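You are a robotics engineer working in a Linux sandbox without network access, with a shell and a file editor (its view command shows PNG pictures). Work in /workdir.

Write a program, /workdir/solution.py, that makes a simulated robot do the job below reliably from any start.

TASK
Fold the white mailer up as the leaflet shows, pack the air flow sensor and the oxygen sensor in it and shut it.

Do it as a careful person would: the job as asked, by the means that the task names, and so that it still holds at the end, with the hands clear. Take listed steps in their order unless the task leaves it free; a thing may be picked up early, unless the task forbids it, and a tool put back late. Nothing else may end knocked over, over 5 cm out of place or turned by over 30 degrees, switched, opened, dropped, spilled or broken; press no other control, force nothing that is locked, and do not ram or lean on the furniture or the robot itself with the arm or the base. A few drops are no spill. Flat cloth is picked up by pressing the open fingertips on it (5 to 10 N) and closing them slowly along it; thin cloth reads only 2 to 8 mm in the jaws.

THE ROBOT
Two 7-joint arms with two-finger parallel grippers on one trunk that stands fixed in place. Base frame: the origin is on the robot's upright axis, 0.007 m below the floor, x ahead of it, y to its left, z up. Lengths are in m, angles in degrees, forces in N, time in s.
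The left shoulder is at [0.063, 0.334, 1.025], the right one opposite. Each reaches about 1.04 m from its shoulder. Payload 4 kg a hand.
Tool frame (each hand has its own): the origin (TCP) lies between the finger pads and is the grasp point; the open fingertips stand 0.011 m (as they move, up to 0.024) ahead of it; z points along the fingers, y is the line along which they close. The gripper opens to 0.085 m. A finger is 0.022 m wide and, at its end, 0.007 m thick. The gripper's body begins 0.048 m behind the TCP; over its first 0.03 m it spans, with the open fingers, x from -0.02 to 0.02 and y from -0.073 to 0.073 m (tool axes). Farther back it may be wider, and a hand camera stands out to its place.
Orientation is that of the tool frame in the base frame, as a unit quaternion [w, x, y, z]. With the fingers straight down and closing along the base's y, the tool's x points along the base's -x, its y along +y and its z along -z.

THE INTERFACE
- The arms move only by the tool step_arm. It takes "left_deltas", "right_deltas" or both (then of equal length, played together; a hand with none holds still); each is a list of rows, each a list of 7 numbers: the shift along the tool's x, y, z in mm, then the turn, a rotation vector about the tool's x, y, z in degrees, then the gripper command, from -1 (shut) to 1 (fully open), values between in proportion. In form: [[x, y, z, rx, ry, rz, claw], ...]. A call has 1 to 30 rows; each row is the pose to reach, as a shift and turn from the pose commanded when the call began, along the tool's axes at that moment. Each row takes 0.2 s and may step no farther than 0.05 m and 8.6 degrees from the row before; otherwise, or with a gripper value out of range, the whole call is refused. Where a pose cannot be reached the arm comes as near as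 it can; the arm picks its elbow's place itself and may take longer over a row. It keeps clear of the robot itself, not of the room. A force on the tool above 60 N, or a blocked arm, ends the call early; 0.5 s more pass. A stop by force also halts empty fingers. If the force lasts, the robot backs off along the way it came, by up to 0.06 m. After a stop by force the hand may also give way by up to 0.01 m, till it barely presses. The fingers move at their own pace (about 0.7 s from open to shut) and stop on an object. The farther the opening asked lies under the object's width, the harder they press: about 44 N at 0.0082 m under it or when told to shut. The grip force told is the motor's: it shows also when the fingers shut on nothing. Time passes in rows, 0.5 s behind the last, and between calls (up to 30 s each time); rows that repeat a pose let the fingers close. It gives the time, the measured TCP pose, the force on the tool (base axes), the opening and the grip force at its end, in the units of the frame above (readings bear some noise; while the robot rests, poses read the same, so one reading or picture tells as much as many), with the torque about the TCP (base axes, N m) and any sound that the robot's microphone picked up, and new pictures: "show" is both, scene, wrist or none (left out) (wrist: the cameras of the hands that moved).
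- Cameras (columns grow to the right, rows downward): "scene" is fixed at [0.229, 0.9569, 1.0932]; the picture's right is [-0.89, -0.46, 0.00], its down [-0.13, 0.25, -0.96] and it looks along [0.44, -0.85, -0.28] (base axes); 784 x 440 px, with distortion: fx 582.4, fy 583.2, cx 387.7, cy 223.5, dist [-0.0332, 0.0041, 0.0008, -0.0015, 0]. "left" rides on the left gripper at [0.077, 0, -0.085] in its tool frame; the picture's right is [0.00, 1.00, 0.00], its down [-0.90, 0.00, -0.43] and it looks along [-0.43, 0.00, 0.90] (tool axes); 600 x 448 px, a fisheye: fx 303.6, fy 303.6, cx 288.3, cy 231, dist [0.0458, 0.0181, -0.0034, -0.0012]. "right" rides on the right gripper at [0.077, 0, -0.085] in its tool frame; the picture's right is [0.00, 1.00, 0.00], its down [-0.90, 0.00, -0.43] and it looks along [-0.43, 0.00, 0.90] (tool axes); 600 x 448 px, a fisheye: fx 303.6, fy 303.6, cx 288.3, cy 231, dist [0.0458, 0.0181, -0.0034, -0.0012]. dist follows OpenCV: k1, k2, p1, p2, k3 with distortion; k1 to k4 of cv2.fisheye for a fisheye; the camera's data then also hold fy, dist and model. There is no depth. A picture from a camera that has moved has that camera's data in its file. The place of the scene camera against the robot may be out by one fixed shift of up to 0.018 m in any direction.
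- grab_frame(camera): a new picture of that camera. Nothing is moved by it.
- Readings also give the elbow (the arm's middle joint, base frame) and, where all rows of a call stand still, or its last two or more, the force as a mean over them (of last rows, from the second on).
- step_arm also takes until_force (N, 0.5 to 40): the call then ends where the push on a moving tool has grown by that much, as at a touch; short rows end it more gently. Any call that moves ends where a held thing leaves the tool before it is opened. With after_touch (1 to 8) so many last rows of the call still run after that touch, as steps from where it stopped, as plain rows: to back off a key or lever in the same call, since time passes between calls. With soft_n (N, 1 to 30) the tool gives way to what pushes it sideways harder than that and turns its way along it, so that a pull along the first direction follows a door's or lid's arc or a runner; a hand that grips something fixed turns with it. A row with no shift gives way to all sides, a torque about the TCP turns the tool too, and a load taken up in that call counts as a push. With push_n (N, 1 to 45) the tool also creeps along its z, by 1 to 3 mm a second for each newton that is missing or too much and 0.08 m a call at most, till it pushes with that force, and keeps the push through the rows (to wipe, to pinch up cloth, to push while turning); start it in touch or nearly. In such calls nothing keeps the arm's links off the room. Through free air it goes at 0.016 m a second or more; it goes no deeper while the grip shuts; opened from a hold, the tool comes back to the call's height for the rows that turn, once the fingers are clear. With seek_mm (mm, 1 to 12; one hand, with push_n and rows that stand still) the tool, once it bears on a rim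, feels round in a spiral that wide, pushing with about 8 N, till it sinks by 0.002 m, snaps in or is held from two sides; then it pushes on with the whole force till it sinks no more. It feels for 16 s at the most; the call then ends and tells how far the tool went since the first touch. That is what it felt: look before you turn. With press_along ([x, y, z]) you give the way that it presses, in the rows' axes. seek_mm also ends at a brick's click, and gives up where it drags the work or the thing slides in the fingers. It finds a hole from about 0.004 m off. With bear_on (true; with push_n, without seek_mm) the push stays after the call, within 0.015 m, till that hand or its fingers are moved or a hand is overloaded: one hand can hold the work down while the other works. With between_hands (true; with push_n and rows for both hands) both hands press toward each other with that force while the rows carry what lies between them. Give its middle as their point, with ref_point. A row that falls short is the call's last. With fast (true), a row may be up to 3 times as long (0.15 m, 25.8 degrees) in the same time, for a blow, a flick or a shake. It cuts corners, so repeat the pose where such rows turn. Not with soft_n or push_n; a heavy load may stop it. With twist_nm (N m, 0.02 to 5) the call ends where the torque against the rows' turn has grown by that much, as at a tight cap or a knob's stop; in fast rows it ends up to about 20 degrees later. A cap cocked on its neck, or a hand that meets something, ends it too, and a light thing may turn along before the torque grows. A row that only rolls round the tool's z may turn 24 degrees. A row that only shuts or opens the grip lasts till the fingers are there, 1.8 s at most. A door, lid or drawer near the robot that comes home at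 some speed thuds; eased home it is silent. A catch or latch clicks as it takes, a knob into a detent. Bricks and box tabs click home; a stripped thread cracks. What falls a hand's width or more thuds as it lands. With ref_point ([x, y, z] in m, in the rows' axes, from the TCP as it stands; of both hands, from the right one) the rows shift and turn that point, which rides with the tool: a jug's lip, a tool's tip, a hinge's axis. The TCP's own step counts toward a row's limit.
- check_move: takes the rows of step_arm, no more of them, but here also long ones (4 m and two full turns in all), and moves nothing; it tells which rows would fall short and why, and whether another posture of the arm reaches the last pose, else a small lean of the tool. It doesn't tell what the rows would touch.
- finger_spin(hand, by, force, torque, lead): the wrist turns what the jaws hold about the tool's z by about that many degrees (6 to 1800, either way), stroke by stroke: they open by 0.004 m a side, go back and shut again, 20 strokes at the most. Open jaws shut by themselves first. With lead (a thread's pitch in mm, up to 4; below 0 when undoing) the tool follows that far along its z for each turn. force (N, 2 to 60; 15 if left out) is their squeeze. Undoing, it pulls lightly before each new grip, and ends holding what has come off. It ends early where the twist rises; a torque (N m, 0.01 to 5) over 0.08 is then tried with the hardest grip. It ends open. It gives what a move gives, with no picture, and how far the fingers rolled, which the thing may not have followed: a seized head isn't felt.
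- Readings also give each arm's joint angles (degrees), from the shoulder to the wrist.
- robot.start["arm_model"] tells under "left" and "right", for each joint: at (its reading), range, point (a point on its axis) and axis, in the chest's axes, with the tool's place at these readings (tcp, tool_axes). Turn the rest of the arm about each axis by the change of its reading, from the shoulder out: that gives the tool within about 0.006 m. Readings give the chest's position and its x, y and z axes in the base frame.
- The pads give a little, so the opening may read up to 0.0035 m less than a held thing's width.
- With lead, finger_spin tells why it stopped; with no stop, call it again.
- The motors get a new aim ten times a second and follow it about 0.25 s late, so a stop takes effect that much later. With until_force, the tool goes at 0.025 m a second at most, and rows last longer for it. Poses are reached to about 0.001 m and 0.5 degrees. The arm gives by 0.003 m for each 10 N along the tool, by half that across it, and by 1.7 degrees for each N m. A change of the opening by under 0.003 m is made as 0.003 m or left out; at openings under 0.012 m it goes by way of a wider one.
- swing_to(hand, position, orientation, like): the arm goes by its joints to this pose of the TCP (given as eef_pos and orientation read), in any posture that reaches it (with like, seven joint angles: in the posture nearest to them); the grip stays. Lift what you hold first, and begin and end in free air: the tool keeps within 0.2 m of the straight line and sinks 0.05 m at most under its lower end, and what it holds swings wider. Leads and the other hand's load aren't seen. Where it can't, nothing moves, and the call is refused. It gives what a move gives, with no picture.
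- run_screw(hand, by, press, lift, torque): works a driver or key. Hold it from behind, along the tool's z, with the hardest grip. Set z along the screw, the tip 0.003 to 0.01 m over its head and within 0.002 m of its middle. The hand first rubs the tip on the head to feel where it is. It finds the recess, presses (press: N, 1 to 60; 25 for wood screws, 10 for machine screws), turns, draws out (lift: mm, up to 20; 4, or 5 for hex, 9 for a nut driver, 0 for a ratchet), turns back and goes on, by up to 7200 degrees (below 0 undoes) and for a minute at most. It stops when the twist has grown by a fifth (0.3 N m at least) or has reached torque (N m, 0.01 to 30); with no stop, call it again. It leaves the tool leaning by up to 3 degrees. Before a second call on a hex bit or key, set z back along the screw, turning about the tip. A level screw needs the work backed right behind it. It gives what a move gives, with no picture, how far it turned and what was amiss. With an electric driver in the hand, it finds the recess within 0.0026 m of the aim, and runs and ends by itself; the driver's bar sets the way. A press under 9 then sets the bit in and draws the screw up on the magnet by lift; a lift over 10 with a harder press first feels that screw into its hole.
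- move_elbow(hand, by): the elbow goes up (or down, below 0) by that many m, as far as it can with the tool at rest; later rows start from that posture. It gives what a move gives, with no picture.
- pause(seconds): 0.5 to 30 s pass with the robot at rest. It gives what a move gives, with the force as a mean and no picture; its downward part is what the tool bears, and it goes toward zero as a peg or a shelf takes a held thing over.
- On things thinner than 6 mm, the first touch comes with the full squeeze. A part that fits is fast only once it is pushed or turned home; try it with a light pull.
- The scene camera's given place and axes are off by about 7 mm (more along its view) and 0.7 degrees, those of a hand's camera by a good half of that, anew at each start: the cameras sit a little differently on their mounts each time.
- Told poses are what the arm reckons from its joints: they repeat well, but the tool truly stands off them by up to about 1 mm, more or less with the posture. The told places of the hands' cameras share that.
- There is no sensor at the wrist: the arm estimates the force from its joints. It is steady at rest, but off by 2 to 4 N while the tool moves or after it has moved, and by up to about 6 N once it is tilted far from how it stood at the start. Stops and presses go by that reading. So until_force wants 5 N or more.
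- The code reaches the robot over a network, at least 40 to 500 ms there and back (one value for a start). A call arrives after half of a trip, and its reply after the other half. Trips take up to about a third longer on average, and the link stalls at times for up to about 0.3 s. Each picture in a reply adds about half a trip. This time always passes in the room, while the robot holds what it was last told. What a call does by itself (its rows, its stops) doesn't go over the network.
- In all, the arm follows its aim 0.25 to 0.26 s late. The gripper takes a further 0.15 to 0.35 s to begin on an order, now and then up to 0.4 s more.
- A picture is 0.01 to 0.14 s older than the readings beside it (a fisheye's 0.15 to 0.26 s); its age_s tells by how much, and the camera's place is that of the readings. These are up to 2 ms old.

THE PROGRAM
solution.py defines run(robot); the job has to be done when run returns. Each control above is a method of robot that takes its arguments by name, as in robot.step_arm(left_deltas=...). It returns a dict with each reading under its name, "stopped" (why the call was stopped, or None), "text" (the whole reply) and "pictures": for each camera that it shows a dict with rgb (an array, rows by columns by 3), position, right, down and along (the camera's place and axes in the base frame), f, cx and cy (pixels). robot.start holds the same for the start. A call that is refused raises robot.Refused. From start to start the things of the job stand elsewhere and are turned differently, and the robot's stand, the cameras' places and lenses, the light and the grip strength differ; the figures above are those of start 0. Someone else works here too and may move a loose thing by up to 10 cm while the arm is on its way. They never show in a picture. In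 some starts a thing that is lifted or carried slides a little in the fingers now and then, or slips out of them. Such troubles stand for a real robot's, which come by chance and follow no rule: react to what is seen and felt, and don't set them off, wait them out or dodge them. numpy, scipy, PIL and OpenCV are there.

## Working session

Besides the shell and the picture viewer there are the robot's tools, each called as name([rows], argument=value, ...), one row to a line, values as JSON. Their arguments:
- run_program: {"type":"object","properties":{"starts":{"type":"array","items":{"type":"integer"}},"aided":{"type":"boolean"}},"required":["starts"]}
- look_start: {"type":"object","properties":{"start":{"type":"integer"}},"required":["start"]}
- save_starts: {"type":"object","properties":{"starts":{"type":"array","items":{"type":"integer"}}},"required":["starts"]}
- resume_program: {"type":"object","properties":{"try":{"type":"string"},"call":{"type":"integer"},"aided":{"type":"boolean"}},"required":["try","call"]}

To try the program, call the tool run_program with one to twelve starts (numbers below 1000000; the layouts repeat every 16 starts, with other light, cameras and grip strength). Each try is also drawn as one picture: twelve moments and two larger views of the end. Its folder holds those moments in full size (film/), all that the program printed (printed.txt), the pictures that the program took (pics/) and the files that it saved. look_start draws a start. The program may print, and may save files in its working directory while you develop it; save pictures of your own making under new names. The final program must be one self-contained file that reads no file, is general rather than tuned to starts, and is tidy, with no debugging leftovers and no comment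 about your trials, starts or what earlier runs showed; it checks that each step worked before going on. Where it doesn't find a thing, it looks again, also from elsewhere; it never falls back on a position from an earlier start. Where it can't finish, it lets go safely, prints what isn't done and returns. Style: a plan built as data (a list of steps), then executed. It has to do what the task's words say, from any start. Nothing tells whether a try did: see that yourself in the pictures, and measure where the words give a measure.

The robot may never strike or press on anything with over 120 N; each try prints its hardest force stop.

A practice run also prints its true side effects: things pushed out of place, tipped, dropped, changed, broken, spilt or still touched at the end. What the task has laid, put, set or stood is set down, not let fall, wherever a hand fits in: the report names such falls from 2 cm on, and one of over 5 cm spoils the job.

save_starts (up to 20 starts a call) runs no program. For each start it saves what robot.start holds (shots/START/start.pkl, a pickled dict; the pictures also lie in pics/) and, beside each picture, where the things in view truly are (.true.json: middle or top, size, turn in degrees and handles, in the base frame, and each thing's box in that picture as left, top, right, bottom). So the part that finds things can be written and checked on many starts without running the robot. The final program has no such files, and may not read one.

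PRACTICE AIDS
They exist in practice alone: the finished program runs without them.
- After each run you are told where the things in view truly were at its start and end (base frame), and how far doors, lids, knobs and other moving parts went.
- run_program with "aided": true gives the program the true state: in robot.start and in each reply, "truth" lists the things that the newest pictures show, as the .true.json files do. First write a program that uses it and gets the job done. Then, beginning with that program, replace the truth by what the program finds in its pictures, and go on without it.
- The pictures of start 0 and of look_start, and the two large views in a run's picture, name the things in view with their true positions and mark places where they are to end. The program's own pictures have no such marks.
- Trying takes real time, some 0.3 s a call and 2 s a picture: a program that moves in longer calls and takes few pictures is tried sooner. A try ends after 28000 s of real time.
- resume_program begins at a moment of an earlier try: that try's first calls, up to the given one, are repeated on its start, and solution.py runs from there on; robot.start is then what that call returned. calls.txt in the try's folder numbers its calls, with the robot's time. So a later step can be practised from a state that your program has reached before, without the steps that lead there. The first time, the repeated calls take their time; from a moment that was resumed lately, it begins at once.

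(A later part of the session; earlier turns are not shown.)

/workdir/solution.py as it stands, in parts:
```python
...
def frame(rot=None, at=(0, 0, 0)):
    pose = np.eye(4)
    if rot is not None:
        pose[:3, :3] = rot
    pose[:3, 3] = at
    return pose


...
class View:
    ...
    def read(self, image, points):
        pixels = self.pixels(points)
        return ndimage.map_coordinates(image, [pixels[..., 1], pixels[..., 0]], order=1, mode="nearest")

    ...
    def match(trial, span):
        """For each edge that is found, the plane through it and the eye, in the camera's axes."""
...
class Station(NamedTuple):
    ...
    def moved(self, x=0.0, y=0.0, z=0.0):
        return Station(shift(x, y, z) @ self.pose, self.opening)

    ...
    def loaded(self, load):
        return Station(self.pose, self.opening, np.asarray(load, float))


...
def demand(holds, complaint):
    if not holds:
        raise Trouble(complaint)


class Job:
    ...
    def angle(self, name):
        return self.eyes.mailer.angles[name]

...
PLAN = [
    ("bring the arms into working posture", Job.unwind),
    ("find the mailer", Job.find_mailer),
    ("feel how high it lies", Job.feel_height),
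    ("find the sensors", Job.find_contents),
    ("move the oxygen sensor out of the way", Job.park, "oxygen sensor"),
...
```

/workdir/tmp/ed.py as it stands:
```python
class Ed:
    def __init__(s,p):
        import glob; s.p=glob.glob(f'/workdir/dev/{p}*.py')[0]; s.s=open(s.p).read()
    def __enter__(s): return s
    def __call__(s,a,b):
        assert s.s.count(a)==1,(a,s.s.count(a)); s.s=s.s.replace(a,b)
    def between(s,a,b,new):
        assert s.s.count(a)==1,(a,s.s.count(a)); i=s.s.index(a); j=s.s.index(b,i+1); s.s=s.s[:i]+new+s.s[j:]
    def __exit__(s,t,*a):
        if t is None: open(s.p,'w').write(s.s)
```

```bash
cd /workdir; cat dev/p6*.py dev/p7*.py; cat dev/dbg.py dev/hooks.py; cat show.sh
```

```text
# ---------------------------------------------------------------- sliding the flat blank
# A fingertip on the bench pushes in a notch of the outline. Points of the plane are complex numbers here.

BALANCE = 50j        # the blank's centre of gravity
GYRATION = 125.0     # how far from it the friction acts
NOTCHES = [(137.4 - 63j, 135, 45), (137.4 + 63j, 225, 45), (104 + 116.5j, 187, 50), (82 + 210j, 215, 35)]
NOTCHES += [(-place.conjugate(), 180 - way, spread) for place, way, spread in NOTCHES]
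CORNERS = np.array([s * x + 1j * y for s in (-1, 1) for x, y in (
    (35, -110), (115, -102), (204, -46), (204, 46), (127, 92), (121, 185), (60, 257))]) - BALANCE


def flat(points):
    return np.asarray(points)[..., :2] @ (1, 1j)


def raised(places, z=0.0):
    return np.stack([np.real(places), np.imag(places), np.full(np.shape(places), z)], -1)


def list_strokes():
    """For each stroke: its notch, the way into that, and the blank's shift and turn at five moments."""
    strokes = []
    for place, way, spread in NOTCHES:
        arm = place - BALANCE
        for push in np.exp(1j * np.radians(way + spread * np.linspace(-1.1, 1.1, 7))):
            spin = (arm.conjugate() * push).imag / GYRATION ** 2 + 1e-9
            for length in (15, 35, 70, 120, 180):
                turned = np.exp(1j * spin * np.linspace(0, length, 5) / abs(push + 1j * spin * arm))
                strokes.append((arm, np.exp(1j * np.radians(way)), push * (turned - 1) / (1j * spin), turned))
    return map(np.array, zip(*strokes))


STROKE_ARM, STROKE_ENTRY, STROKE_SHIFT, STROKE_TURN = list_strokes()


def strokes_left(place, facing, goal, leeway=1.0):
    """About how many strokes part a blank from the goal; 0 once it is near enough."""
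    front = (place + facing * (50 - 110j - BALANCE) - flat(apply(goal, (50, -110, 0)))) / flat(goal[:, 0])
    errors = np.abs([front.real, front.imag, np.angle(facing / flat(goal[:, 0]), deg=True)])
    over = [np.maximum(e - leeway * allowed, 0) / stride for e, allowed, stride in zip(errors, (40, 13, 8), (70, 70, 25))]
    return np.linalg.norm(over, axis=0) + np.any(over, axis=0)


def plan_stroke(pose, goal, bench, sensors, shoulders):
    """The first stroke of the best series, as the fingertip's track and the blank's new pose; None if it is there."""
    place, facing = np.array([flat(apply(pose, raised(BALANCE)))]), np.array([flat(pose[:, 0])])
    if not strokes_left(place, facing, goal).any():
        return None
    spent, first, best = np.zeros(1), None, (np.inf, None)
    for _ in range(9):
        places = place[:, None, None] + facing[:, None, None] * STROKE_SHIFT
        facings = facing[:, None, None] * STROKE_TURN
        tips = places + facings * STROKE_ARM[:, None]
        corners = places[..., 1:, None] + facings[..., 1:, None] * CORNERS
        shoulder = np.where(tips.imag.mean(-1, keepdims=True) > 0, *shoulders)
        faults = [90 - bench.depth(raised(places[..., 1:])), 22 - bench.room(raised(corners)).min(-1),
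                  60 - bench.room(raised(tips)), 25 - bench.depth(raised(tips)), np.abs(tips - shoulder) - 735]
        for sensor in map(flat, sensors):
            faults += [85 - np.abs(corners - sensor).min(-1), 90 - np.abs(tips - sensor)]
        cost = (spent[:, None] + 1 + sum(np.maximum(fault, 0).max(-1) for fault in faults) / 8).ravel()
        if first is None:
            tracks = np.c_[tips[0, :, 0] - 13 * facing * STROKE_ENTRY, tips[0]]
            ends = np.c_[places[0, :, -1] - facings[0, :, -1] * BALANCE, facings[0, :, -1]]
        first = np.arange(len(cost)) if first is None else np.repeat(first, len(STROKE_ARM))
        place, facing = places[..., -1].ravel(), facings[..., -1].ravel()
        left = strokes_left(place, facing, goal, 0.5)
        best = min(best, ((cost + 2 * left).min(), first[(cost + 2 * left).argmin()]))
        order = np.argsort(cost + left)[:1500]
        cells = np.round(np.c_[place.real, place.imag, np.angle(facing) * 150][order] / 15)
        keep = order[np.sort(np.unique(cells, axis=0, return_index=True)[1])[:60]]
        place, facing, spent, first = place[keep], facing[keep], cost[keep], first[keep]
        if best[0] <= spent.min() + 1:
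            break
    origin, facing = ends[best[1]]
    return tracks[best[1]], shift(*raised(origin, pose[2, 3])) @ turn(Z, np.angle(facing, deg=True))


def parking_place(sensor, pose, goal, bench, others, shoulder):
    """The nearest place where a sensor is in easy reach and clear of the blank's way and of the hands at work."""
    points = np.vstack([sensor, lattice(bench.xs[::3], bench.ys[::3], sensor[2]).reshape(-1, 3)])
    places = flat(points)
    x, y, _ = apply(inv(goal), points).T
    way = np.linspace(*(flat(apply(p, raised(BALANCE))) for p in (pose, goal)), 8)
    blank = flat(apply(pose, raised(np.r_[CORNERS, CORNERS / 2] + BALANCE)))
    faults = [75 - bench.depth(points), 70 - bench.room(points), np.abs(places - shoulder) - 640,
              np.interp(y, (130, 230), (385, 300)) - np.abs(x), 105 - np.abs(places[:, None] - blank).min(1),
              (300 - np.abs(places[:, None] - way).min(1)) / 4]
    faults += [150 - np.abs(places - flat(other)) for other in others]
    moved = np.abs(places - places[0])
    return points[np.argmin(10 * sum(np.maximum(fault, 0) for fault in faults) + moved + 100 * (moved > 0))]


# ---------------------------------------------------------------- keeping track

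class Eyes:
    """Takes pictures with the hands' cameras and keeps what they have shown."""

    def __init__(self, arms):
        self.arms = arms
        self.mounts = {hand: np.eye(4) for hand in HANDS}
        self.overview = []    # the views of the bench as it was found
        self.views = []       # those of the last look
        self.bench = None
        self.mailer = None
        self.sensors = {}
        self.unsure = {}      # creases that were worked on since the last look, with the angles seen then
        self.locked = {"floor"}

    def snap(self, hands=HANDS):
        self.arms.rest(0.5)
        balls = np.vstack([self.arms.balls(hand) for hand in HANDS])
        return [View(hand, self.arms.robot.grab_frame(camera=hand)["pictures"][hand], self.mounts[hand], balls)
                for hand in hands]

    def discover(self, views):
        """Finds the flat blank and the bench's edge anywhere within the arms' reach."""
        for height in (740, 770, 710):
            self.bench = Bench(shift(z=height))
            self.mailer = search_pose(views, Mailer(shift(620, 0, height)), self.bench, (220, 500), 180)
            if self.calibrate(views, 20, 20) and self.bench.find_edge(views, self.mailer):
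                return True
        return False

    def calibrate(self, views, doubt, height_doubt=0.05):
        """Learns how the cameras sit from several views of the flat blank."""
        told = [view.pose for view in views]
        slack = {"x": doubt, "y": doubt, "z": height_doubt, "yaw": doubt / 3, "left": 3, "right": 3}
        mailer, (sought, found) = fit_mailer(views, self.mailer, self.bench, slack, (14, 10, 7, 4, 2, 2))
        good = found.sum() > max(0.75 * sought.sum(), 200)
        for view, pose in zip(views, told):
            view.pose = view.pose if good else pose
        self.mounts |= {view.hand: self.mounts[view.hand] @ inv(pose) @ view.pose for view, pose in zip(views, told)}
        if good:
            self.mailer = mailer
            self.bench.edge[2, 3] = mailer.pose[2, 3] - CARD
        return good

    def expect(self, angles):
        """Notes creases that are about to change; the next look searches for them."""
        angles = {name: angle for name, angle in angles.items() if name not in self.locked}
        self.unsure |= {name: self.mailer.angles[name] for name in angles if name not in self.unsure}
        self.mailer = self.mailer.bent(angles)

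    def lock(self, names):
        """Notes creases that are held square from now on."""
        self.mailer = self.mailer.bent(dict.fromkeys(names, 90.0))
        self.locked |= set(names)
        self.unsure = {}

    def measure(self, views, guess, span, creases):
        """The mailer within so many mm of a guess, with these creases sought anew, and how well it fits the views."""
        free = [] if guess.is_flat else [name for name in PANELS if name not in self.locked]
        slack = {"x": 8, "y": 8, "yaw": 4} | dict.fromkeys(free, 3)
        trial = search_pose(views, guess, self.bench, (span, span), 0.4 * span) if span else guess
        trial, _ = fit_mailer(views, trial, self.bench, slack, (9, 6, 3))
        for name in creases:
            trial = search_angle(views, trial, self.bench, name, guess.angles) if name in free else trial
        trial, (sought, found) = fit_mailer(views, trial, self.bench, slack, (5, 3, 2, 2))
        return trial, found.sum() / (sought.sum() + 10) - span / 2000

    def look(self, hands=HANDS):
        """Measures the mailer's pose and creases anew, and searches farther afield if it is not as expected."""
        self.views = self.snap(hands)
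        best, quality, unchanged = None, 0.0, self.mailer.bent(self.unsure)
        for search in ((self.mailer, 0, self.unsure), (self.mailer, 45, self.unsure), (self.mailer, 150, self.unsure),
                       (unchanged, 150, self.unsure), (unchanged, 200, PANELS)):
            best, quality = max((best, quality), self.measure(self.views, *search), key=lambda pair: pair[1])
            if quality > 0.75:
                break
        if quality < 0.5:
            raise Trouble("the mailer does not look as it should")
        self.mailer, self.unsure = best, {}

    def glance(self):
        """The creases as the hands see them while at work; they are too near to measure the pose by."""
        seen, quality = self.measure(self.snap(), self.mailer, 0, self.unsure)
        distance, angle = apart(seen.pose, self.mailer.pose)
        if quality < 0.3 or distance > 9 or angle > 5:
            raise Trouble("the mailer has shifted in the fingers")
        return seen.angles
import pickle, json, time
np.set_printoptions(precision=1, suppress=True, linewidth=200)
SHORT = {'front wall':'F','back wall':'B','left front ear':'eLF','right front ear':'eRF','left back ear':'eLB','right back ear':'eRB','left outer wall':'Lo','left wall top':'Lt','left inner wall':'Li','right outer wall':'Ro','right wall top':'Rt','right inner wall':'Ri','lid':'lid','left lid wing':'wL','right lid wing':'wR','tuck flap':'tuck'}
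def tr(r): return {t['name']: t for t in (r.get('truth') or [])}
LONG = {'front wall':'front','back wall':'back','tuck flap':'flap','lid':'lid'}
for _s in ('left','right'):
    LONG.update({_s+' front ear':_s+' front ear',_s+' back ear':_s+' back ear',_s+' outer wall':_s+' outer',_s+' wall top':_s+' rim',_s+' inner wall':_s+' inner',_s+' lid wing':_s+' wing'})
def true_named(r):
    t = tr(r)
    return {s: t['white mailer ' + n]['now'] for n, s in LONG.items() if 'white mailer ' + n in t}
def true_box(r):
    t = tr(r); m = t['white mailer']; ang = true_named(r)
    A = [np.zeros(3)]; W = [np.array(m['centre']) * 1000]
    for n, s in LONG.items():
        if s not in ang: continue
        chain = s; ok = True
        while PANELS[chain][0] != 'floor':
            chain = PANELS[chain][0]; ok &= chain in ang
        if not ok: continue
        p = np.array(PANELS[s][1], float)
        if 'ear' in s: p[1] = 81.3 if 'back' in s else -81.3
        if 'wing' in s: p[1] = 157.9
        A.append(apply(panel_pose(s, ang), p)); W.append(np.array(t['white mailer ' + n]['pivot']) * 1000)
    A = np.array(A); W = np.array(W); a = A - A.mean(0); w = W - W.mean(0)
    yaw = np.degrees(np.arctan2((a[:, 0] * w[:, 1] - a[:, 1] * w[:, 0]).sum(), (a[:, :2] * w[:, :2]).sum())) if len(A) > 3 else m['yaw']
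    return shift(*W.mean(0)) @ turn(Z, yaw) @ shift(*-A.mean(0))
def true_angles(r):
    t = tr(r)
    return {s: t['white mailer ' + n]['now'] for n, s in SHORT.items() if 'white mailer ' + n in t}
def state(r):
    t = tr(r); m = t.get('white mailer')
    B = true_box(r) if m else None
    return (f"box {B[:3, 3]} {heading(B[:, 0]):.1f} t{m['tilt']} " if m else '') + ' '.join(f'{k}={v:.0f}' for k, v in true_angles(r).items() if abs(v) > 0.6)
KNOWN = ('time_s', 'left_', 'right_', 'chest', 'left joints allow', 'right joints allow')
def extra(r): return ' | '.join(l for l in r['text'].split('\n') if not l.startswith(KNOWN)).replace("the force on the tool changed by as much as was asked; the commanded pose now lies on the row's line, as far along as the tool got", 'touch')
def say(tag, a):
    r = a.reading
    print(f"{tag}: t={r['time_s']} L{a.force('left')} R{a.force('right')} {state(r)} {extra(r)}")
import builtins
_logf = [None]
def log(*x):
    if _logf[0] is None: _logf[0] = open('log.txt', 'w')
    builtins.print(*x, file=_logf[0], flush=True)
def say(tag, a):
    r = a.reading
    log(f"{tag}: t={r['time_s']} L{a.force('left')} R{a.force('right')} {state(r)} {extra(r)}")
# ---- development hooks
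import sys, traceback, base64, zlib
_S = {'n': 0, 'truth': {}, 'job': None, 'calls': 0}
class Spy:
    def __init__(s, r): s.r = r; s.start = r.start; s.Refused = r.Refused
    def __getattr__(s, k):
        f = getattr(s.r, k)
        def g(*a, **o):
            x = f(*a, **o); _S['calls'] += 1
            if k == 'grab_frame': _S['truth'].update(tr(x))
            else:
                _S['truth'] = {}
                fr = [f.name for f in traceback.extract_stack()[:-1] if f.name not in ('run', 'attempt', 'play', 'move', 'travel', 'reach', 'stroke', 'g') and f.filename.endswith('solution.py')]
                with open('joints.txt', 'a') as J: builtins.print(x['time_s'], k[:4], '/'.join(fr[-3:]), *(f"{h[0].upper()}{len(o.get(h + '_deltas', []))} {np.array(x[h + '_joint angles']).astype(int).tolist()} w{x[h + '_opening'] * 1000:.0f} f{np.round(x[h + '_contact_force']).astype(int).tolist()}".replace(', ', ',') for h in HANDS if h + '_deltas' in o or o.get('hand') == h), file=J)
                with open('moves.pkl', 'ab') as J: pickle.dump((k, o, {n: v for n, v in x.items() if n not in ('pictures', 'truth')}), J)
                e = extra(x)
                if e and 'touch' not in e: log('   ', k, x['time_s'], e[:200])
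            return x
        return g
def _truth(): return {'truth': list(_S['truth'].values())}
SH = {v: SHORT[k] for k, v in LONG.items()}
def compare(tag, m):
    r = _truth(); o = f"  {tag} #{_S['n']} box {m.pose[:3, 3]} {heading(m.pose[:, 0]):.1f}"; T = true_named(r)
    if 'white mailer' in tr(r):
        B = true_box(r); o += f" err {(m.pose - B)[:3, 3]} {wrap(heading(m.pose[:, 0]) - heading(B[:, 0])):.1f}"
    log(o, ' '.join(f"{SH[k]}={v:.0f}" + (f"({v - T[k]:+.0f})" if k in T and abs(v - T[k]) > 1 else '' if k in T or not T else '?') for k, v in m.angles.items() if k != 'floor' and (abs(v) > 2.5 or abs(T.get(k, 0)) > 2.5)))
def _wrap(cls, name, after):
    f = getattr(cls, name)
    def g(s, *a, **o):
        x = f(s, *a, **o); after(s, x); return x
    setattr(cls, name, g)
def _snap(s, views):
    _S['n'] += 1; _S['q'] = []
    d = dict(views=[(v.hand, {k: (cv2.imencode('.png', x)[1] if k == 'rgb' else x) for k, x in v.lens.items()}, s.mounts[v.hand], v.balls) for v in views], truth=_truth(),
             mailer=s.mailer and (s.mailer.pose, s.mailer.angles), edge=s.bench and s.bench.edge, unsure=dict(s.unsure), locked=set(s.locked), sensors=dict(s.sensors), step=_S.get('step'))
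    pickle.dump(d, open(f"v{_S['n']:03d}.pkl", 'wb'))
_wrap(Eyes, 'snap', _snap)
_wrap(Eyes, 'measure', lambda s, x: _S['q'].append(x))
_wrap(Eyes, 'look', lambda s, x: compare('look ' + '/'.join(f'{q:.2f}' for _, q in _S['q']), s.mailer))
_wrap(Eyes, 'glance', lambda s, x: compare(f"glance {_S['q'][0][1]:.2f}", _S['q'][0][0]))
_wrap(Eyes, 'calibrate', lambda s, x: compare(f'calib {x} ' + ' '.join(f'{m[:3, 3]}{rotvec(m)}' for m in s.mounts.values()), s.mailer))
_fs = find_sensors
def find_sensors(names, views, *a, **o):
    x = _fs(names, views, *a, **o); T = _S['truth']
    log(f"  sensors #{_S['n']}", ' '.join(f"{n[:3]} {p[:2, 3]} {heading(p[:, 0]):.0f}" + (f" err {(p[:3, 3] - np.multiply(T[n]['centre'], 1000)) @ p[:3, :3]} {wrap(heading(p[:, 0]) - T[n]['yaw']):.0f}" if n in T else '') for n, p in x.items()))
    return x
def peek(tag):
    j = _S['job']; a = j.arms
    see = PEEK or 'TROUBLE' in tag
    if see: j.eyes.snap()
    r = _truth() if see else a.reading
    log(f"  peek {tag} #{_S['n']} t={a.reading['time_s']} L{a.force('left')} R{a.force('right')} {state(r)}")
    if 'TROUBLE' in tag and STRICT and _S['step'] >= STRICT: raise RuntimeError(traceback.format_exc()[-500:])
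def _save(j):
    e = j.eyes
    return dict(mounts=e.mounts, bench=e.bench and (e.bench.edge, None if e.bench.clearance is None else np.uint8(np.minimum(e.bench.clearance, 255))), mailer=e.mailer and (e.mailer.pose, e.mailer.angles),
                sensors=e.sensors, unsure=e.unsure, locked=e.locked, job={k: v for k, v in vars(j).items() if k not in ('arms', 'eyes')}, aim=j.arms.aim, jaws=j.arms.jaws, time=j.arms.reading['time_s'])
def _load(j, d):
    e = j.eyes; e.mounts, e.sensors, e.unsure, e.locked = d['mounts'], d['sensors'], d['unsure'], d['locked']
    e.bench = Bench(d['bench'][0]); e.bench.clearance = d['bench'][1].astype(float); e.mailer = Mailer(*d['mailer']); vars(j).update(d['job']); e.unsure = dict(e.unsure or {}); j.site = j.site if j.site is not None or not d['job'].get('beside_mailer') else e.mailer.pose; j.arms.aim, j.arms.jaws = d['aim'], d['jaws']
def run(robot):
    j = _S['job'] = Job(Spy(robot))
    if STATE: _load(j, pickle.loads(zlib.decompress(base64.b64decode(STATE))))
    for k, (what, action, *args) in list(enumerate(PLAN))[FIRST:LAST + 1]:
        pickle.dump(_save(j), open(f'state{k}.pkl', 'wb')); _S['step'] = k
        log(f"STEP {k} {what} t={j.arms.reading['time_s']}")
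        try:
            if 'attempt' in globals():
                if not attempt(j, what, action, args): log('FAILED'); break
            else: action(j, *args)
        except Exception:
            log('FAILED', ' <'.join(f'{f.name}:{f.lineno}' for f in traceback.extract_tb((sys.exc_info()[1].__context__ or sys.exc_info()[1]).__traceback__)[::-1]), repr(sys.exc_info()[1])[-200:]); log(*(j.arms.joints(h).astype(int) for h in HANDS), [j.arms.opening(h) for h in HANDS]); j.eyes.snap(); log(state(_truth())); break
    else:
        pickle.dump(_save(j), open(f'state{k + 1}.pkl', 'wb')); log('ALL DONE', j.arms.reading['time_s'])
#!/bin/bash
cd /workdir; n=${R:-$(ls runs | tail -1 | cut -c1-3)}
for d in runs/${n}_*; do echo "== $d $(tail -1 $d/calls.txt)"; cat $d/log.txt | grep -v '^touch' | sed -n "/^STEP ${S:-.*} /,\$p" | grep -E "${G:-.}" | cut -c1-${W:-230} | tail -${T:-25}; done
p=$(ls runs/${n}_*/pics/*.png 2>/dev/null | grep -v '/000_' | tail -${N:-6}); [ -n "$p" ] && python3 dev/mont.py tmp/m.png 3 0.65 $p
```

```bash
cd /workdir; cat > tmp/e_final.py <<'EOF'
exec(open('/workdir/tmp/ed.py').read())
with Ed('p8') as r:
    r('name, end = f"{hand} wing", 164', 'name, end = f"{hand} wing", 155')
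    r('            if begun > 90:\n', '            if begun > 87:\n')
    r('demand(self.angle(name) > 88, f"the {name} does not stay in")', 'demand(self.angle(name) > 85, f"the {name} does not stay in")')
    r('[behind(angle).moved() for angle', '[behind(angle).loaded((0, 0, 0)) for angle')
EOF
python3 tmp/e_final.py
cat > final.py <<'EOF'
#!/usr/bin/env python3
import glob,re,py_compile
src=''.join(open(f).read() for f in sorted(glob.glob('/workdir/dev/p*.py')))
src=''.join(l for l in src.splitlines(True) if not re.match(r'\s*(log|peek)\(',l))
open('/workdir/solution.py','w').write(src); py_compile.compile('/workdir/solution.py',doraise=True)
EOF
chmod +x final.py; ./final.py; wc solution.py; grep -nE '\b(log|peek|truth|open|pickle)\b' solution.py; python3 -m pyflakes solution.py 2>&1 | head; awk 'length>130' solution.py | wc -l; grep -n '#' solution.py
```

```text
 1758 10555 86481 solution.py
639:    red, blue = (np.log(view.read(view.colour[..., c], points) + 6) for c in (0, 2))
python3.13: No module named pyflakes
0
14:# ---------------------------------------------------------------- geometry (mm, degrees)
115:# ---------------------------------------------------------------- the arms
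324:# ---------------------------------------------------------------- the mailer
325:# Its frame: origin in the middle of the floor panel, x to the right, y toward the lid, z up.
327:CARD = 1.5            # half the card's thickness
328:HALF_DEPTH = 51.5     # from the middle to the creases of the front and back wall
329:HALF_WIDTH = 83.3     # from the middle to the creases of the side walls
331:RIM = 6.6             # the strip between a side's outer and inner wall
450:# ---------------------------------------------------------------- seeing the mailer
462:        self.white = blue ** 2 / red    # even in shade, card is far bluer than wood and than its own cut edges
622:# ---------------------------------------------------------------- seeing the bench and the sensors
624:SENSOR_LOOKS = {    # stretches along a sensor: from, to, width, and how much lighter and bluer than wood
629:SENSOR_MIDDLE = 11.0    # above what it lies on
656:        self.edge = edge    # a frame on the front edge, with x pointing onto the bench
779:# ---------------------------------------------------------------- hand paths
780:# All in the mailer's frame and for the right hand; the left hand runs their mirror images.
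782:TIP = 5.7    # half the thickness of the shut fingers
783:PAD = 11.0   # half a finger's width
965:# The sensors lie slantwise, since the hand has no room between the front wall and the lid to grip across the box.
972:# ---------------------------------------------------------------- sliding the flat blank
973:# A fingertip on the bench pushes in a notch of the outline. Points of the plane are complex numbers here.
975:BALANCE = 50j        # the blank's centre of gravity
976:GYRATION = 125.0     # how far from it the friction acts
1064:# ---------------------------------------------------------------- keeping track
1072:        self.overview = []    # the views of the bench as it was found
1073:        self.views = []       # those of the last look
1077:        self.unsure = {}      # creases that were worked on since the last look, with the angles seen then
1154:# ---------------------------------------------------------------- the job
1158:ELBOW = 130    # its height over the shoulder between the folds
1159:ARM = 722      # from the shoulder to the wrist, at the most
1160:WRIST = 310    # from the wrist to the TCP
1173:        self.trail = {}    # for each hand at work, the way it came
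1174:        self.site = None   # where the folding is done
1175:        self.press = 1.0   # the share of the usual force with which a hand holds the card down
1176:        self.packed = 0    # the clutter in the box from the sensors packed so far
1178:    # ---- moving round the mailer
1296:    # ---- getting ready
1482:    # ---- folding
1596:            for station in stations:    # one by one, since the fingers lag behind the arm
1681:    # ---- packing
```

```bash
cd /workdir; cat > tmp/e_doc.py <<'EOF'
exec(open('/workdir/tmp/ed.py').read())
with Ed('p1') as r:
    r('import re\nfrom functools', '''"""Folds the white mailer, packs the air flow sensor and the oxygen sensor in it and shuts it.

A model of the blank is laid onto the pictures of the hands' cameras, which gives its pose and the angle of each
crease. The hands' paths are set out in the blank's own frame. PLAN, near the end, lists the steps; each of them
checks its outcome and is tried again after a fresh look if that is amiss.
"""
import re
from functools''')
EOF
python3 tmp/e_doc.py; ./final.py
cat > tmp/lint.py <<'EOF'
import ast,builtins,symtable,re
src=open('/workdir/solution.py').read(); t=ast.parse(src)
top=symtable.symtable(src,'s','exec'); g={s.get_name() for s in top.get_symbols() if s.is_assigned() or s.is_imported() or s.is_namespace()}
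def walk(tb):
    for s in tb.get_symbols():
        if s.is_global() and s.is_referenced() and s.get_name() not in g and not hasattr(builtins,s.get_name()): print('undefined',s.get_name(),tb.get_name())
        if tb.get_type()=='function' and s.is_local() and not s.is_referenced() and s.get_name() not in('_','self') and not any(s.get_name() in [x.get_name() for x in c.get_symbols()] for c in tb.get_children()): print('unused local',s.get_name(),tb.get_name())
    for c in tb.get_children(): walk(c)
walk(top)
names=[n.name for n in ast.walk(t) if isinstance(n,(ast.FunctionDef,ast.ClassDef))]+list(g)
for n in set(names):
    if len(re.findall(r'\b'+n+r'\b',src))<2: print('unused',n)
EOF
python3 tmp/lint.py; head -16 solution.py
```

```text
unused local chest __init__
unused local a rows
unused local jaw_a rows
unused local b rows
unused local jaw_b rows
unused local then travel
unused local count travel
unused local .0 genexpr
unused local bench search_pose
unused local .0 genexpr
unused local .0 genexpr
unused local beyond search_angle
unused local .0 genexpr
unused local trial misfit
unused local .0 genexpr
unused local .0 genexpr
unused local .0 genexpr
unused local turned match_sensor
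unused local points find_sensors
unused local .0 genexpr
unused local .0 genexpr
unused local leeway strokes_left
unused local .0 genexpr
unused local .0 genexpr
unused local .0 genexpr
unused local balls snap
unused local .0 genexpr
unused local .0 genexpr
unused local .0 genexpr
unused local viewpoint look_round
unused local hand is_handy
unused local .0 genexpr
unused local name leaning_grips
unused local toward leaning_grips
unused local sides leaning_grips
unused local .0 genexpr
unused local grip carry
unused local .0 genexpr
unused local station sight_in
unused local height square_walls
unused local sensor lambda
unused local .0 genexpr
unused optimize
unused run
"""Folds the white mailer, packs the air flow sensor and the oxygen sensor in it and shuts it.

A model of the blank is laid onto the pictures of the hands' cameras, which gives its pose and the angle of each
crease. The hands' paths are set out in the blank's own frame. PLAN, near the end, lists the steps; each of them
checks its outcome and is tried again after a fresh look if that is amiss.
"""
import re
from functools import partial
from typing import NamedTuple

import cv2
import numpy as np
from scipy import ndimage, optimize
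from scipy.spatial.transform import Rotation

HANDS = ("left", "right")
```

```bash
cd /workdir; sed -i 's/^from scipy import ndimage, optimize/from scipy import ndimage/' dev/p1_motion.py; ./final.py; python3 -c "import solution; print(len(solution.PLAN))"; rm -rf tmp/dev_055; cp -r dev tmp/dev_055; cp solution.py tmp/solution_055.py
```

```text
21
```

run_program(starts=[100,101,102,103,104,105,106,107,108,109,110,111])

```text
start 100: the program ran to its end; ended at 740 s after 381 calls; force stops 0; side effects: none; picture: runs/055_start100/film.png
truly, at the start (base frame, m): white mailer middle [0.642, 0.197, 0.744], turned -96.0 degrees; air flow sensor middle [0.855, -0.153, 0.752], turned 172.0 degrees; white mailer inside top [0.646, 0.197, 0.746], turned -96.0 degrees; oxygen sensor middle [0.742, 0.478, 0.754], turned 96.0 degrees; white mailer left front ear middle [0.573, 0.307, 0.744], turned to -0.0 degrees (shut 90.0, open 0.0); white mailer left inner wall middle [0.659, 0.373, 0.744], turned to -0.0 degrees (shut 90.0, open 0.0); white mailer left wall top middle [0.656, 0.341, 0.744], turned to -0.0 degrees (shut 90.0, open 0.0); white mailer left outer wall middle [0.653, 0.309, 0.744], turned to -0.0 degrees (shut 90.0, open 0.0); white mailer front wall middle [0.562, 0.205, 0.744], turned to 0.0 degrees (shut 90.0, open 0.0); white mailer left back ear middle [0.731, 0.291, 0.744], turned to 0.0 degrees (shut 90.0, open 0.0); white mailer right front ear middle [0.553, 0.103, 0.744], turned to -0.0 degrees (shut 90.0, open 0.0); white mailer back wall middle [0.722, 0.189, 0.744], turned to -0.0 degrees (shut 90.0, open 0.0)
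truly, at the end (base frame, m): white mailer right wall top middle [0.593, -0.082, 0.802], turned to 94.2 degrees (shut 90.0, open 0.0); white mailer left wall top middle [0.594, 0.079, 0.802], turned to 92.8 degrees (shut 90.0, open 0.0); white mailer right outer wall middle [0.593, -0.085, 0.774], turned to 89.5 degrees (shut 90.0, open 0.0); white mailer left outer wall middle [0.594, 0.082, 0.774], turned to 89.5 degrees (shut 90.0, open 0.0); white mailer right lid wing middle [0.594, -0.073, 0.779], turned to 90.7 degrees (shut 90.0, open 0.0); white mailer right inner wall middle [0.593, -0.078, 0.774], turned to 85.1 degrees (shut 90.0, open 0.0); white mailer left lid wing middle [0.595, 0.071, 0.779], turned to 89.6 degrees (shut 90.0, open 0.0); white mailer left inner wall middle [0.594, 0.075, 0.774], turned to 86.5 degrees (shut 90.0, open 0.0); white mailer lid middle [0.594, -0.001, 0.8], turned to 91.5 degrees (shut 90.0, open 0.0); white mailer back wall middle [0.644, -0.002, 0.774], turned to 91.1 degrees (shut 90.0, open 0.0); white mailer front wall middle [0.541, -0.001, 0.773], turned to 89.3 degrees (shut 90.0, open 0.0)
truly, parts that move: white mailer left front ear turns from 90 (shut) to 0 (open) degrees: -0 at the start, -0 to 156.4 on the way, 89.4 at the end; white mailer left inner wall turns from 90 (shut) to 0 (open) degrees: -0 at the start, -0 to 104.4 on the way, 86.5 at the end; white mailer left wall top turns from 90 (shut) to 0 (open) degrees: -0 at the start, -0.2 to 98.9 on the way, 92.8 at the end; white mailer left outer wall turns from 90 (shut) to 0 (open) degrees: -0 at the start, -0 to 90.5 on the way, 89.5 at the end; white mailer front wall turns from 90 (shut) to 0 (open) degrees: 0 at the start, 0 to 134.1 on the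 way, 89.3 at the end; white mailer left back ear turns from 90 (shut) to 0 (open) degrees: 0 at the start, -1.2 to 153.6 on the way, 89.5 at the end; white mailer right front ear turns from 90 (shut) to 0 (open) degrees: -0 at the start, -0 to 152 on the way, 89.4 at the end; white mailer back wall turns from 90 (shut) to 0 (open) degrees: -0 at the start, -0 to 91.1 on the way, 91.1 at the end
The mailer is folded, packed and shut.

start 101: the program ran to its end; ended at 851 s after 410 calls; force stops 0; side effects: none; picture: runs/055_start101/film.png
truly, at the start (base frame, m): white mailer middle [0.534, -0.099, 0.751], turned -41.0 degrees; air flow sensor middle [0.585, -0.397, 0.759], turned -116.0 degrees; white mailer inside top [0.537, -0.096, 0.752], turned -41.0 degrees; oxygen sensor middle [0.795, 0.18, 0.76], turned 176.0 degrees; white mailer right front ear middle [0.56, -0.226, 0.751], turned to -0.0 degrees (shut 90.0, open 0.0); white mailer right wall top middle [0.644, -0.194, 0.751], turned to -0.0 degrees (shut 90.0, open 0.0); white mailer right inner wall middle [0.668, -0.214, 0.751], turned to -0.0 degrees (shut 90.0, open 0.0); white mailer right outer wall middle [0.62, -0.173, 0.751], turned to -0.0 degrees (shut 90.0, open 0.0); white mailer front wall middle [0.482, -0.16, 0.751], turned to 0.0 degrees (shut 90.0, open 0.0); white mailer right back ear middle [0.664, -0.106, 0.751], turned to 0.0 degrees (shut 90.0, open 0.0); white mailer left front ear middle [0.405, -0.093, 0.751], turned to -0.0 degrees (shut 90.0, open 0.0); white mailer back wall middle [0.587, -0.038, 0.751], turned to -0.0 degrees (shut 90.0, open 0.0); white mailer left outer wall middle [0.449, -0.026, 0.751], turned to -0.0 degrees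 (shut 90.0, open 0.0); white mailer right lid wing middle [0.709, -0.039, 0.751], turned to 0.0 degrees (shut 90.0, open 0.0); white mailer left wall top middle [0.425, -0.005, 0.751], turned to -0.0 degrees (shut 90.0, open 0.0); white mailer left back ear middle [0.508, 0.027, 0.751], turned to 0.0 degrees (shut 90.0, open 0.0)
truly, at the end (base frame, m): white mailer right wall top middle [0.55, -0.082, 0.809], turned to 94.3 degrees (shut 90.0, open 0.0); white mailer left wall top middle [0.55, 0.078, 0.809], turned to 92.9 degrees (shut 90.0, open 0.0); white mailer right outer wall middle [0.55, -0.086, 0.78], turned to 89.5 degrees (shut 90.0, open 0.0); white mailer left outer wall middle [0.55, 0.081, 0.78], turned to 89.5 degrees (shut 90.0, open 0.0); white mailer right lid wing middle [0.551, -0.075, 0.786], turned to 89.2 degrees (shut 90.0, open 0.0); white mailer right inner wall middle [0.55, -0.079, 0.78], turned to 85.0 degrees (shut 90.0, open 0.0); white mailer left lid wing middle [0.552, 0.069, 0.786], turned to 90.9 degrees (shut 90.0, open 0.0); white mailer left inner wall middle [0.55, 0.074, 0.78], turned to 86.3 degrees (shut 90.0, open 0.0); white mailer lid middle [0.551, -0.002, 0.807], turned to 91.4 degrees (shut 90.0, open 0.0); white mailer back wall middle [0.601, -0.002, 0.78], turned to 91.2 degrees (shut 90.0, open 0.0); white mailer front wall middle [0.498, -0.002, 0.78], turned to 89.3 degrees (shut 90.0, open 0.0); leaflet middle [0.964, -0.092, 0.882], turned -91.0 degrees
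truly, parts that move: white mailer right front ear turns from 90 (shut) to 0 (open) degrees: -0 at the start, -1.9 to 150.6 on the way, 89.4 at the end; white mailer right wall top turns from 90 (shut) to 0 (open) degrees: -0 at the start, -0.2 to 99.6 on the way, 94.3 at the end; white mailer right inner wall turns from 90 (shut) to 0 (open) degrees: -0 at the start, -0 to 106.7 on the way, 85 at the end; white mailer right outer wall turns from 90 (shut) to 0 (open) degrees: -0 at the start, -0 to 90.4 on the way, 89.5 at the end; white mailer front wall turns from 90 (shut) to 0 (open) degrees: 0 at the start, 0 to 135.3 on the way, 89.3 at the end; white mailer right back ear turns from 90 (shut) to 0 (open) degrees: 0 at the start, -1.3 to 146.6 on the way, 89.5 at the end; white mailer left front ear turns from 90 (shut) to 0 (open) degrees: -0 at the start, -1.9 to 155.6 on the way, 89.4 at the end; white mailer back wall turns from 90 (shut) to 0 (open) degrees: -0 at the start, -0.1 to 91.2 on the way, 91.2 at the end
Trouble in the step 'roll the left side over its ears': the mailer has shifted in the fingers
The mailer is folded, packed and shut.

start 102: the program ran to its end; ended at 844 s after 381 calls; force stops 0; side effects: none; picture: runs/055_start102/film.png
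truly, at the start (base frame, m): white mailer middle [0.588, -0.051, 0.747], turned -108.0 degrees; air flow sensor middle [0.634, -0.397, 0.754], turned -173.0 degrees; white mailer inside top [0.592, -0.052, 0.748], turned -108.0 degrees; oxygen sensor middle [0.715, 0.13, 0.756], turned -38.0 degrees; white mailer right inner wall middle [0.534, -0.219, 0.747], turned to -0.0 degrees (shut 90.0, open 0.0); white mailer right wall top middle [0.544, -0.189, 0.747], turned to -0.0 degrees (shut 90.0, open 0.0); white mailer right outer wall middle [0.554, -0.158, 0.747], turned to -0.0 degrees (shut 90.0, open 0.0); white mailer right back ear middle [0.632, -0.173, 0.747], turned to 0.0 degrees (shut 90.0, open 0.0); white mailer right front ear middle [0.481, -0.124, 0.747], turned to -0.0 degrees (shut 90.0, open 0.0); white mailer right lid wing middle [0.712, -0.188, 0.747], turned to 0.0 degrees (shut 90.0, open 0.0); white mailer back wall middle [0.665, -0.076, 0.747], turned to -0.0 degrees (shut 90.0, open 0.0); white mailer front wall middle [0.512, -0.026, 0.747], turned to 0.0 degrees (shut 90.0, open 0.0); white mailer lid middle [0.74, -0.1, 0.747], turned to -0.0 degrees (shut 90.0, open 0.0); white mailer tuck flap middle [0.811, -0.123, 0.747], turned to -0.0 degrees (shut 90.0, open 0.0)
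truly, at the end (base frame, m): white mailer middle [0.556, 0.002, 0.747], turned -88.0 degrees; white mailer left wall top middle [0.553, 0.083, 0.805], turned to 93.1 degrees (shut 90.0, open 0.0); white mailer right wall top middle [0.558, -0.078, 0.805], turned to 92.9 degrees (shut 90.0, open 0.0); white mailer left outer wall middle [0.553, 0.086, 0.776], turned to 89.5 degrees (shut 90.0, open 0.0); white mailer right outer wall middle [0.558, -0.081, 0.776], turned to 89.5 degrees (shut 90.0, open 0.0); white mailer left lid wing middle [0.555, 0.074, 0.781], turned to 90.7 degrees (shut 90.0, open 0.0); white mailer left inner wall middle [0.553, 0.079, 0.776], turned to 86.1 degrees (shut 90.0, open 0.0); white mailer right inner wall middle [0.558, -0.074, 0.776], turned to 86.4 degrees (shut 90.0, open 0.0); white mailer right lid wing middle [0.559, -0.068, 0.781], turned to 94.1 degrees (shut 90.0, open 0.0); white mailer lid middle [0.556, 0.002, 0.802], turned to 91.4 degrees (shut 90.0, open 0.0); white mailer back wall middle [0.606, 0.004, 0.776], turned to 91.2 degrees (shut 90.0, open 0.0); white mailer front wall middle [0.504, 0.001, 0.775], turned to 89.2 degrees (shut 90.0, open 0.0)
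truly, parts that move: white mailer right inner wall turns from 90 (shut) to 0 (open) degrees: -0 at the start, -0 to 108 on the way, 86.4 at the end; white mailer right wall top turns from 90 (shut) to 0 (open) degrees: -0 at the start, -0.1 to 98.5 on the way, 92.9 at the end; white mailer right outer wall turns from 90 (shut) to 0 (open) degrees: -0 at the start, -0 to 90.4 on the way, 89.5 at the end; white mailer right back ear turns from 90 (shut) to 0 (open) degrees: 0 at the start, -1.4 to 148.3 on the way, 89.5 at the end; white mailer right front ear turns from 90 (shut) to 0 (open) degrees: -0 at the start, -1.9 to 152 on the way, 89.4 at the end; white mailer right lid wing turns from 90 (shut) to 0 (open) degrees: 0 at the start, -1.2 to 158.5 on the way, 94.1 at the end; white mailer back wall turns from 90 (shut) to 0 (open) degrees: -0 at the start, -0 to 91.2 on the way, 91.2 at the end; white mailer front wall turns from 90 (shut) to 0 (open) degrees: 0 at the start, 0 to 135.4 on the way, 89.2 at the end
The mailer is folded, packed and shut.

start 103: the program ran to its end; ended at 796 s after 378 calls; force stops 0; side effects: none; picture: runs/055_start103/film.png
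truly, at the start (base frame, m): white mailer middle [0.6, -0.201, 0.75], turned -45.0 degrees; air flow sensor middle [0.639, -0.451, 0.757], turned -138.0 degrees; white mailer inside top [0.603, -0.198, 0.751], turned -45.0 degrees; oxygen sensor middle [0.522, 0.092, 0.759], turned -165.0 degrees; white mailer left inner wall middle [0.475, -0.077, 0.75], turned to -0.0 degrees (shut 90.0, open 0.0); white mailer left wall top middle [0.497, -0.099, 0.75], turned to -0.0 degrees (shut 90.0, open 0.0); white mailer left outer wall middle [0.52, -0.122, 0.75], turned to -0.0 degrees (shut 90.0, open 0.0); white mailer left front ear middle [0.472, -0.185, 0.75], turned to -0.0 degrees (shut 90.0, open 0.0); white mailer left back ear middle [0.583, -0.073, 0.75], turned to 0.0 degrees (shut 90.0, open 0.0); white mailer right front ear middle [0.617, -0.329, 0.75], turned to -0.0 degrees (shut 90.0, open 0.0); white mailer front wall middle [0.544, -0.258, 0.75], turned to 0.0 degrees (shut 90.0, open 0.0); white mailer left lid wing middle [0.646, -0.022, 0.75], turned to 0.0 degrees (shut 90.0, open 0.0); white mailer back wall middle [0.657, -0.143, 0.75], turned to -0.0 degrees (shut 90.0, open 0.0); white mailer right outer wall middle [0.68, -0.28, 0.75], turned to -0.0 degrees (shut 90.0, open 0.0); white mailer right wall top middle [0.703, -0.303, 0.75], turned to -0.0 degrees (shut 90.0, open 0.0); white mailer right inner wall middle [0.725, -0.325, 0.75], turned to -0.0 degrees (shut 90.0, open 0.0)
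truly, at the end (base frame, m): white mailer right wall top middle [0.548, -0.081, 0.807], turned to 94.6 degrees (shut 90.0, open 0.0); white mailer left wall top middle [0.553, 0.079, 0.808], turned to 92.4 degrees (shut 90.0, open 0.0); white mailer right outer wall middle [0.548, -0.085, 0.779], turned to 89.5 degrees (shut 90.0, open 0.0); white mailer left outer wall middle [0.553, 0.082, 0.779], turned to 89.5 degrees (shut 90.0, open 0.0); white mailer right lid wing middle [0.55, -0.072, 0.784], turned to 92.3 degrees (shut 90.0, open 0.0); white mailer right inner wall middle [0.548, -0.078, 0.779], turned to 84.7 degrees (shut 90.0, open 0.0); white mailer left lid wing middle [0.554, 0.07, 0.784], turned to 91.2 degrees (shut 90.0, open 0.0); white mailer left inner wall middle [0.553, 0.075, 0.779], turned to 86.9 degrees (shut 90.0, open 0.0); white mailer lid middle [0.551, -0.001, 0.805], turned to 91.5 degrees (shut 90.0, open 0.0); white mailer back wall middle [0.601, -0.003, 0.779], turned to 91.1 degrees (shut 90.0, open 0.0); white mailer front wall middle [0.499, 0.0, 0.778], turned to 89.3 degrees (shut 90.0, open 0.0); leaflet middle [0.944, -0.119, 0.881], turned -93.0 degrees
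truly, parts that move: white mailer left inner wall turns from 90 (shut) to 0 (open) degrees: -0 at the start, -0.1 to 108.4 on the way, 86.9 at the end; white mailer left wall top turns from 90 (shut) to 0 (open) degrees: -0 at the start, -0.2 to 99.4 on the way, 92.4 at the end; white mailer left outer wall turns from 90 (shut) to 0 (open) degrees: -0 at the start, -0 to 90.4 on the way, 89.5 at the end; white mailer left front ear turns from 90 (shut) to 0 (open) degrees: -0 at the start, -1.6 to 151.1 on the way, 89.4 at the end; white mailer left back ear turns from 90 (shut) to 0 (open) degrees: 0 at the start, -1.2 to 151.4 on the way, 89.4 at the end; white mailer right front ear turns from 90 (shut) to 0 (open) degrees: -0 at the start, -1.6 to 149.8 on the way, 89.4 at the end; white mailer front wall turns from 90 (shut) to 0 (open) degrees: 0 at the start, 0 to 135.1 on the way, 89.3 at the end; white mailer left lid wing turns from 90 (shut) to 0 (open) degrees: 0 at the start, 0 to 153.8 on the way, 91.2 at the end
The mailer is folded, packed and shut.

start 104: the program ran to its end; ended at 818 s after 381 calls; force stops 0; side effects: none; picture: runs/055_start104/film.png
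truly, at the start (base frame, m): white mailer middle [0.555, 0.162, 0.736], turned -109.0 degrees; air flow sensor middle [0.601, -0.17, 0.744], turned -92.0 degrees; white mailer inside top [0.559, 0.16, 0.738], turned -109.0 degrees; oxygen sensor middle [0.673, 0.427, 0.746], turned -34.0 degrees; white mailer right inner wall middle [0.498, -0.005, 0.736], turned to -0.0 degrees (shut 90.0, open 0.0); white mailer right wall top middle [0.508, 0.025, 0.736], turned to -0.0 degrees (shut 90.0, open 0.0); white mailer left front ear middle [0.514, 0.284, 0.736], turned to -0.0 degrees (shut 90.0, open 0.0); white mailer right outer wall middle [0.519, 0.055, 0.736], turned to -0.0 degrees (shut 90.0, open 0.0); white mailer right front ear middle [0.447, 0.091, 0.736], turned to -0.0 degrees (shut 90.0, open 0.0); white mailer front wall middle [0.48, 0.188, 0.736], turned to 0.0 degrees (shut 90.0, open 0.0); white mailer right back ear middle [0.597, 0.039, 0.736], turned to 0.0 degrees (shut 90.0, open 0.0); white mailer left outer wall middle [0.592, 0.268, 0.736], turned to -0.0 degrees (shut 90.0, open 0.0); white mailer left wall top middle [0.603, 0.299, 0.736], turned to -0.0 degrees (shut 90.0, open 0.0); white mailer left inner wall middle [0.613, 0.328, 0.736], turned to -0.0 degrees (shut 90.0, open 0.0); white mailer right lid wing middle [0.676, 0.021, 0.736], turned to 0.0 degrees (shut 90.0, open 0.0); white mailer left back ear middle [0.664, 0.233, 0.736], turned to 0.0 degrees (shut 90.0, open 0.0)
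truly, at the end (base frame, m): white mailer right wall top middle [0.541, -0.083, 0.794], turned to 94.1 degrees (shut 90.0, open 0.0); white mailer left wall top middle [0.54, 0.077, 0.794], turned to 92.7 degrees (shut 90.0, open 0.0); white mailer right outer wall middle [0.541, -0.086, 0.766], turned to 89.5 degrees (shut 90.0, open 0.0); white mailer right lid wing middle [0.542, -0.074, 0.771], turned to 91.6 degrees (shut 90.0, open 0.0); white mailer left outer wall middle [0.54, 0.081, 0.766], turned to 89.5 degrees (shut 90.0, open 0.0); white mailer right inner wall middle [0.541, -0.079, 0.766], turned to 85.1 degrees (shut 90.0, open 0.0); white mailer left inner wall middle [0.54, 0.073, 0.766], turned to 86.6 degrees (shut 90.0, open 0.0); white mailer left lid wing middle [0.542, 0.068, 0.771], turned to 92.4 degrees (shut 90.0, open 0.0); white mailer lid middle [0.541, -0.003, 0.792], turned to 91.4 degrees (shut 90.0, open 0.0); white mailer back wall middle [0.592, -0.003, 0.765], turned to 91.2 degrees (shut 90.0, open 0.0); white mailer front wall middle [0.489, -0.003, 0.765], turned to 89.2 degrees (shut 90.0, open 0.0); leaflet middle [0.944, 0.221, 0.867], turned -80.0 degrees
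truly, parts that move: white mailer right inner wall turns from 90 (shut) to 0 (open) degrees: -0 at the start, -0 to 109 on the way, 85.1 at the end; white mailer right wall top turns from 90 (shut) to 0 (open) degrees: -0 at the start, -0.2 to 99.5 on the way, 94.1 at the end; white mailer left front ear turns from 90 (shut) to 0 (open) degrees: -0 at the start, -0.5 to 154.6 on the way, 89.4 at the end; white mailer right outer wall turns from 90 (shut) to 0 (open) degrees: -0 at the start, -0 to 90.4 on the way, 89.5 at the end; white mailer right front ear turns from 90 (shut) to 0 (open) degrees: -0 at the start, -0.5 to 151.8 on the way, 89.4 at the end; white mailer front wall turns from 90 (shut) to 0 (open) degrees: 0 at the start, 0 to 134.5 on the way, 89.2 at the end; white mailer right back ear turns from 90 (shut) to 0 (open) degrees: 0 at the start, -1.4 to 147 on the way, 89.5 at the end; white mailer left outer wall turns from 90 (shut) to 0 (open) degrees: -0 at the start, -0 to 90.4 on the way, 89.5 at the end
The mailer is folded, packed and shut.

start 105: the program ran to its end; ended at 799 s after 400 calls; force stops 0; side effects: none; picture: runs/055_start105/film.png
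truly, at the start (base frame, m): white mailer middle [0.604, -0.086, 0.744], turned -96.0 degrees; air flow sensor middle [0.765, -0.347, 0.752], turned -22.0 degrees; white mailer inside top [0.608, -0.087, 0.746], turned -96.0 degrees; oxygen sensor middle [0.649, 0.308, 0.754], turned 1.0 degrees
truly, at the end (base frame, m): white mailer left wall top middle [0.551, 0.084, 0.802], turned to 92.1 degrees (shut 90.0, open 0.0); white mailer right wall top middle [0.549, -0.077, 0.802], turned to 94.3 degrees (shut 90.0, open 0.0); white mailer left outer wall middle [0.551, 0.087, 0.774], turned to 89.5 degrees (shut 90.0, open 0.0); white mailer right outer wall middle [0.549, -0.08, 0.774], turned to 89.5 degrees (shut 90.0, open 0.0); white mailer left lid wing middle [0.552, 0.075, 0.779], turned to 90.8 degrees (shut 90.0, open 0.0); white mailer left inner wall middle [0.551, 0.08, 0.774], turned to 87.2 degrees (shut 90.0, open 0.0); white mailer right lid wing middle [0.55, -0.068, 0.779], turned to 91.4 degrees (shut 90.0, open 0.0); white mailer right inner wall middle [0.549, -0.073, 0.774], turned to 85.0 degrees (shut 90.0, open 0.0); white mailer lid middle [0.55, 0.003, 0.8], turned to 91.5 degrees (shut 90.0, open 0.0); white mailer back wall middle [0.601, 0.003, 0.774], turned to 91.1 degrees (shut 90.0, open 0.0); white mailer front wall middle [0.498, 0.004, 0.773], turned to 89.3 degrees (shut 90.0, open 0.0); leaflet middle [0.95, 0.1, 0.876], turned -81.0 degrees
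truly, parts that move: white mailer right inner wall turns from 90 (shut) to 0 (open) degrees: -0 at the start, -0 to 105 on the way, 85 at the end; white mailer right wall top turns from 90 (shut) to 0 (open) degrees: -0 at the start, -0.2 to 99.6 on the way, 94.3 at the end; white mailer right outer wall turns from 90 (shut) to 0 (open) degrees: -0 at the start, -0 to 90.4 on the way, 89.5 at the end; white mailer right back ear turns from 90 (shut) to 0 (open) degrees: 0 at the start, -1.3 to 146 on the way, 89.5 at the end; white mailer right lid wing turns from 90 (shut) to 0 (open) degrees: 0 at the start, -1.4 to 154.7 on the way, 91.4 at the end; white mailer right front ear turns from 90 (shut) to 0 (open) degrees: -0 at the start, -0.4 to 148.5 on the way, 89.4 at the end; white mailer back wall turns from 90 (shut) to 0 (open) degrees: -0 at the start, -0 to 91.1 on the way, 91.1 at the end; white mailer left inner wall turns from 90 (shut) to 0 (open) degrees: -0 at the start, -0 to 106.6 on the way, 87.2 at the end
The mailer is folded, packed and shut.

start 106: the program ran to its end; ended at 793 s after 428 calls; force stops 0; side effects: none; picture: runs/055_start106/film.png
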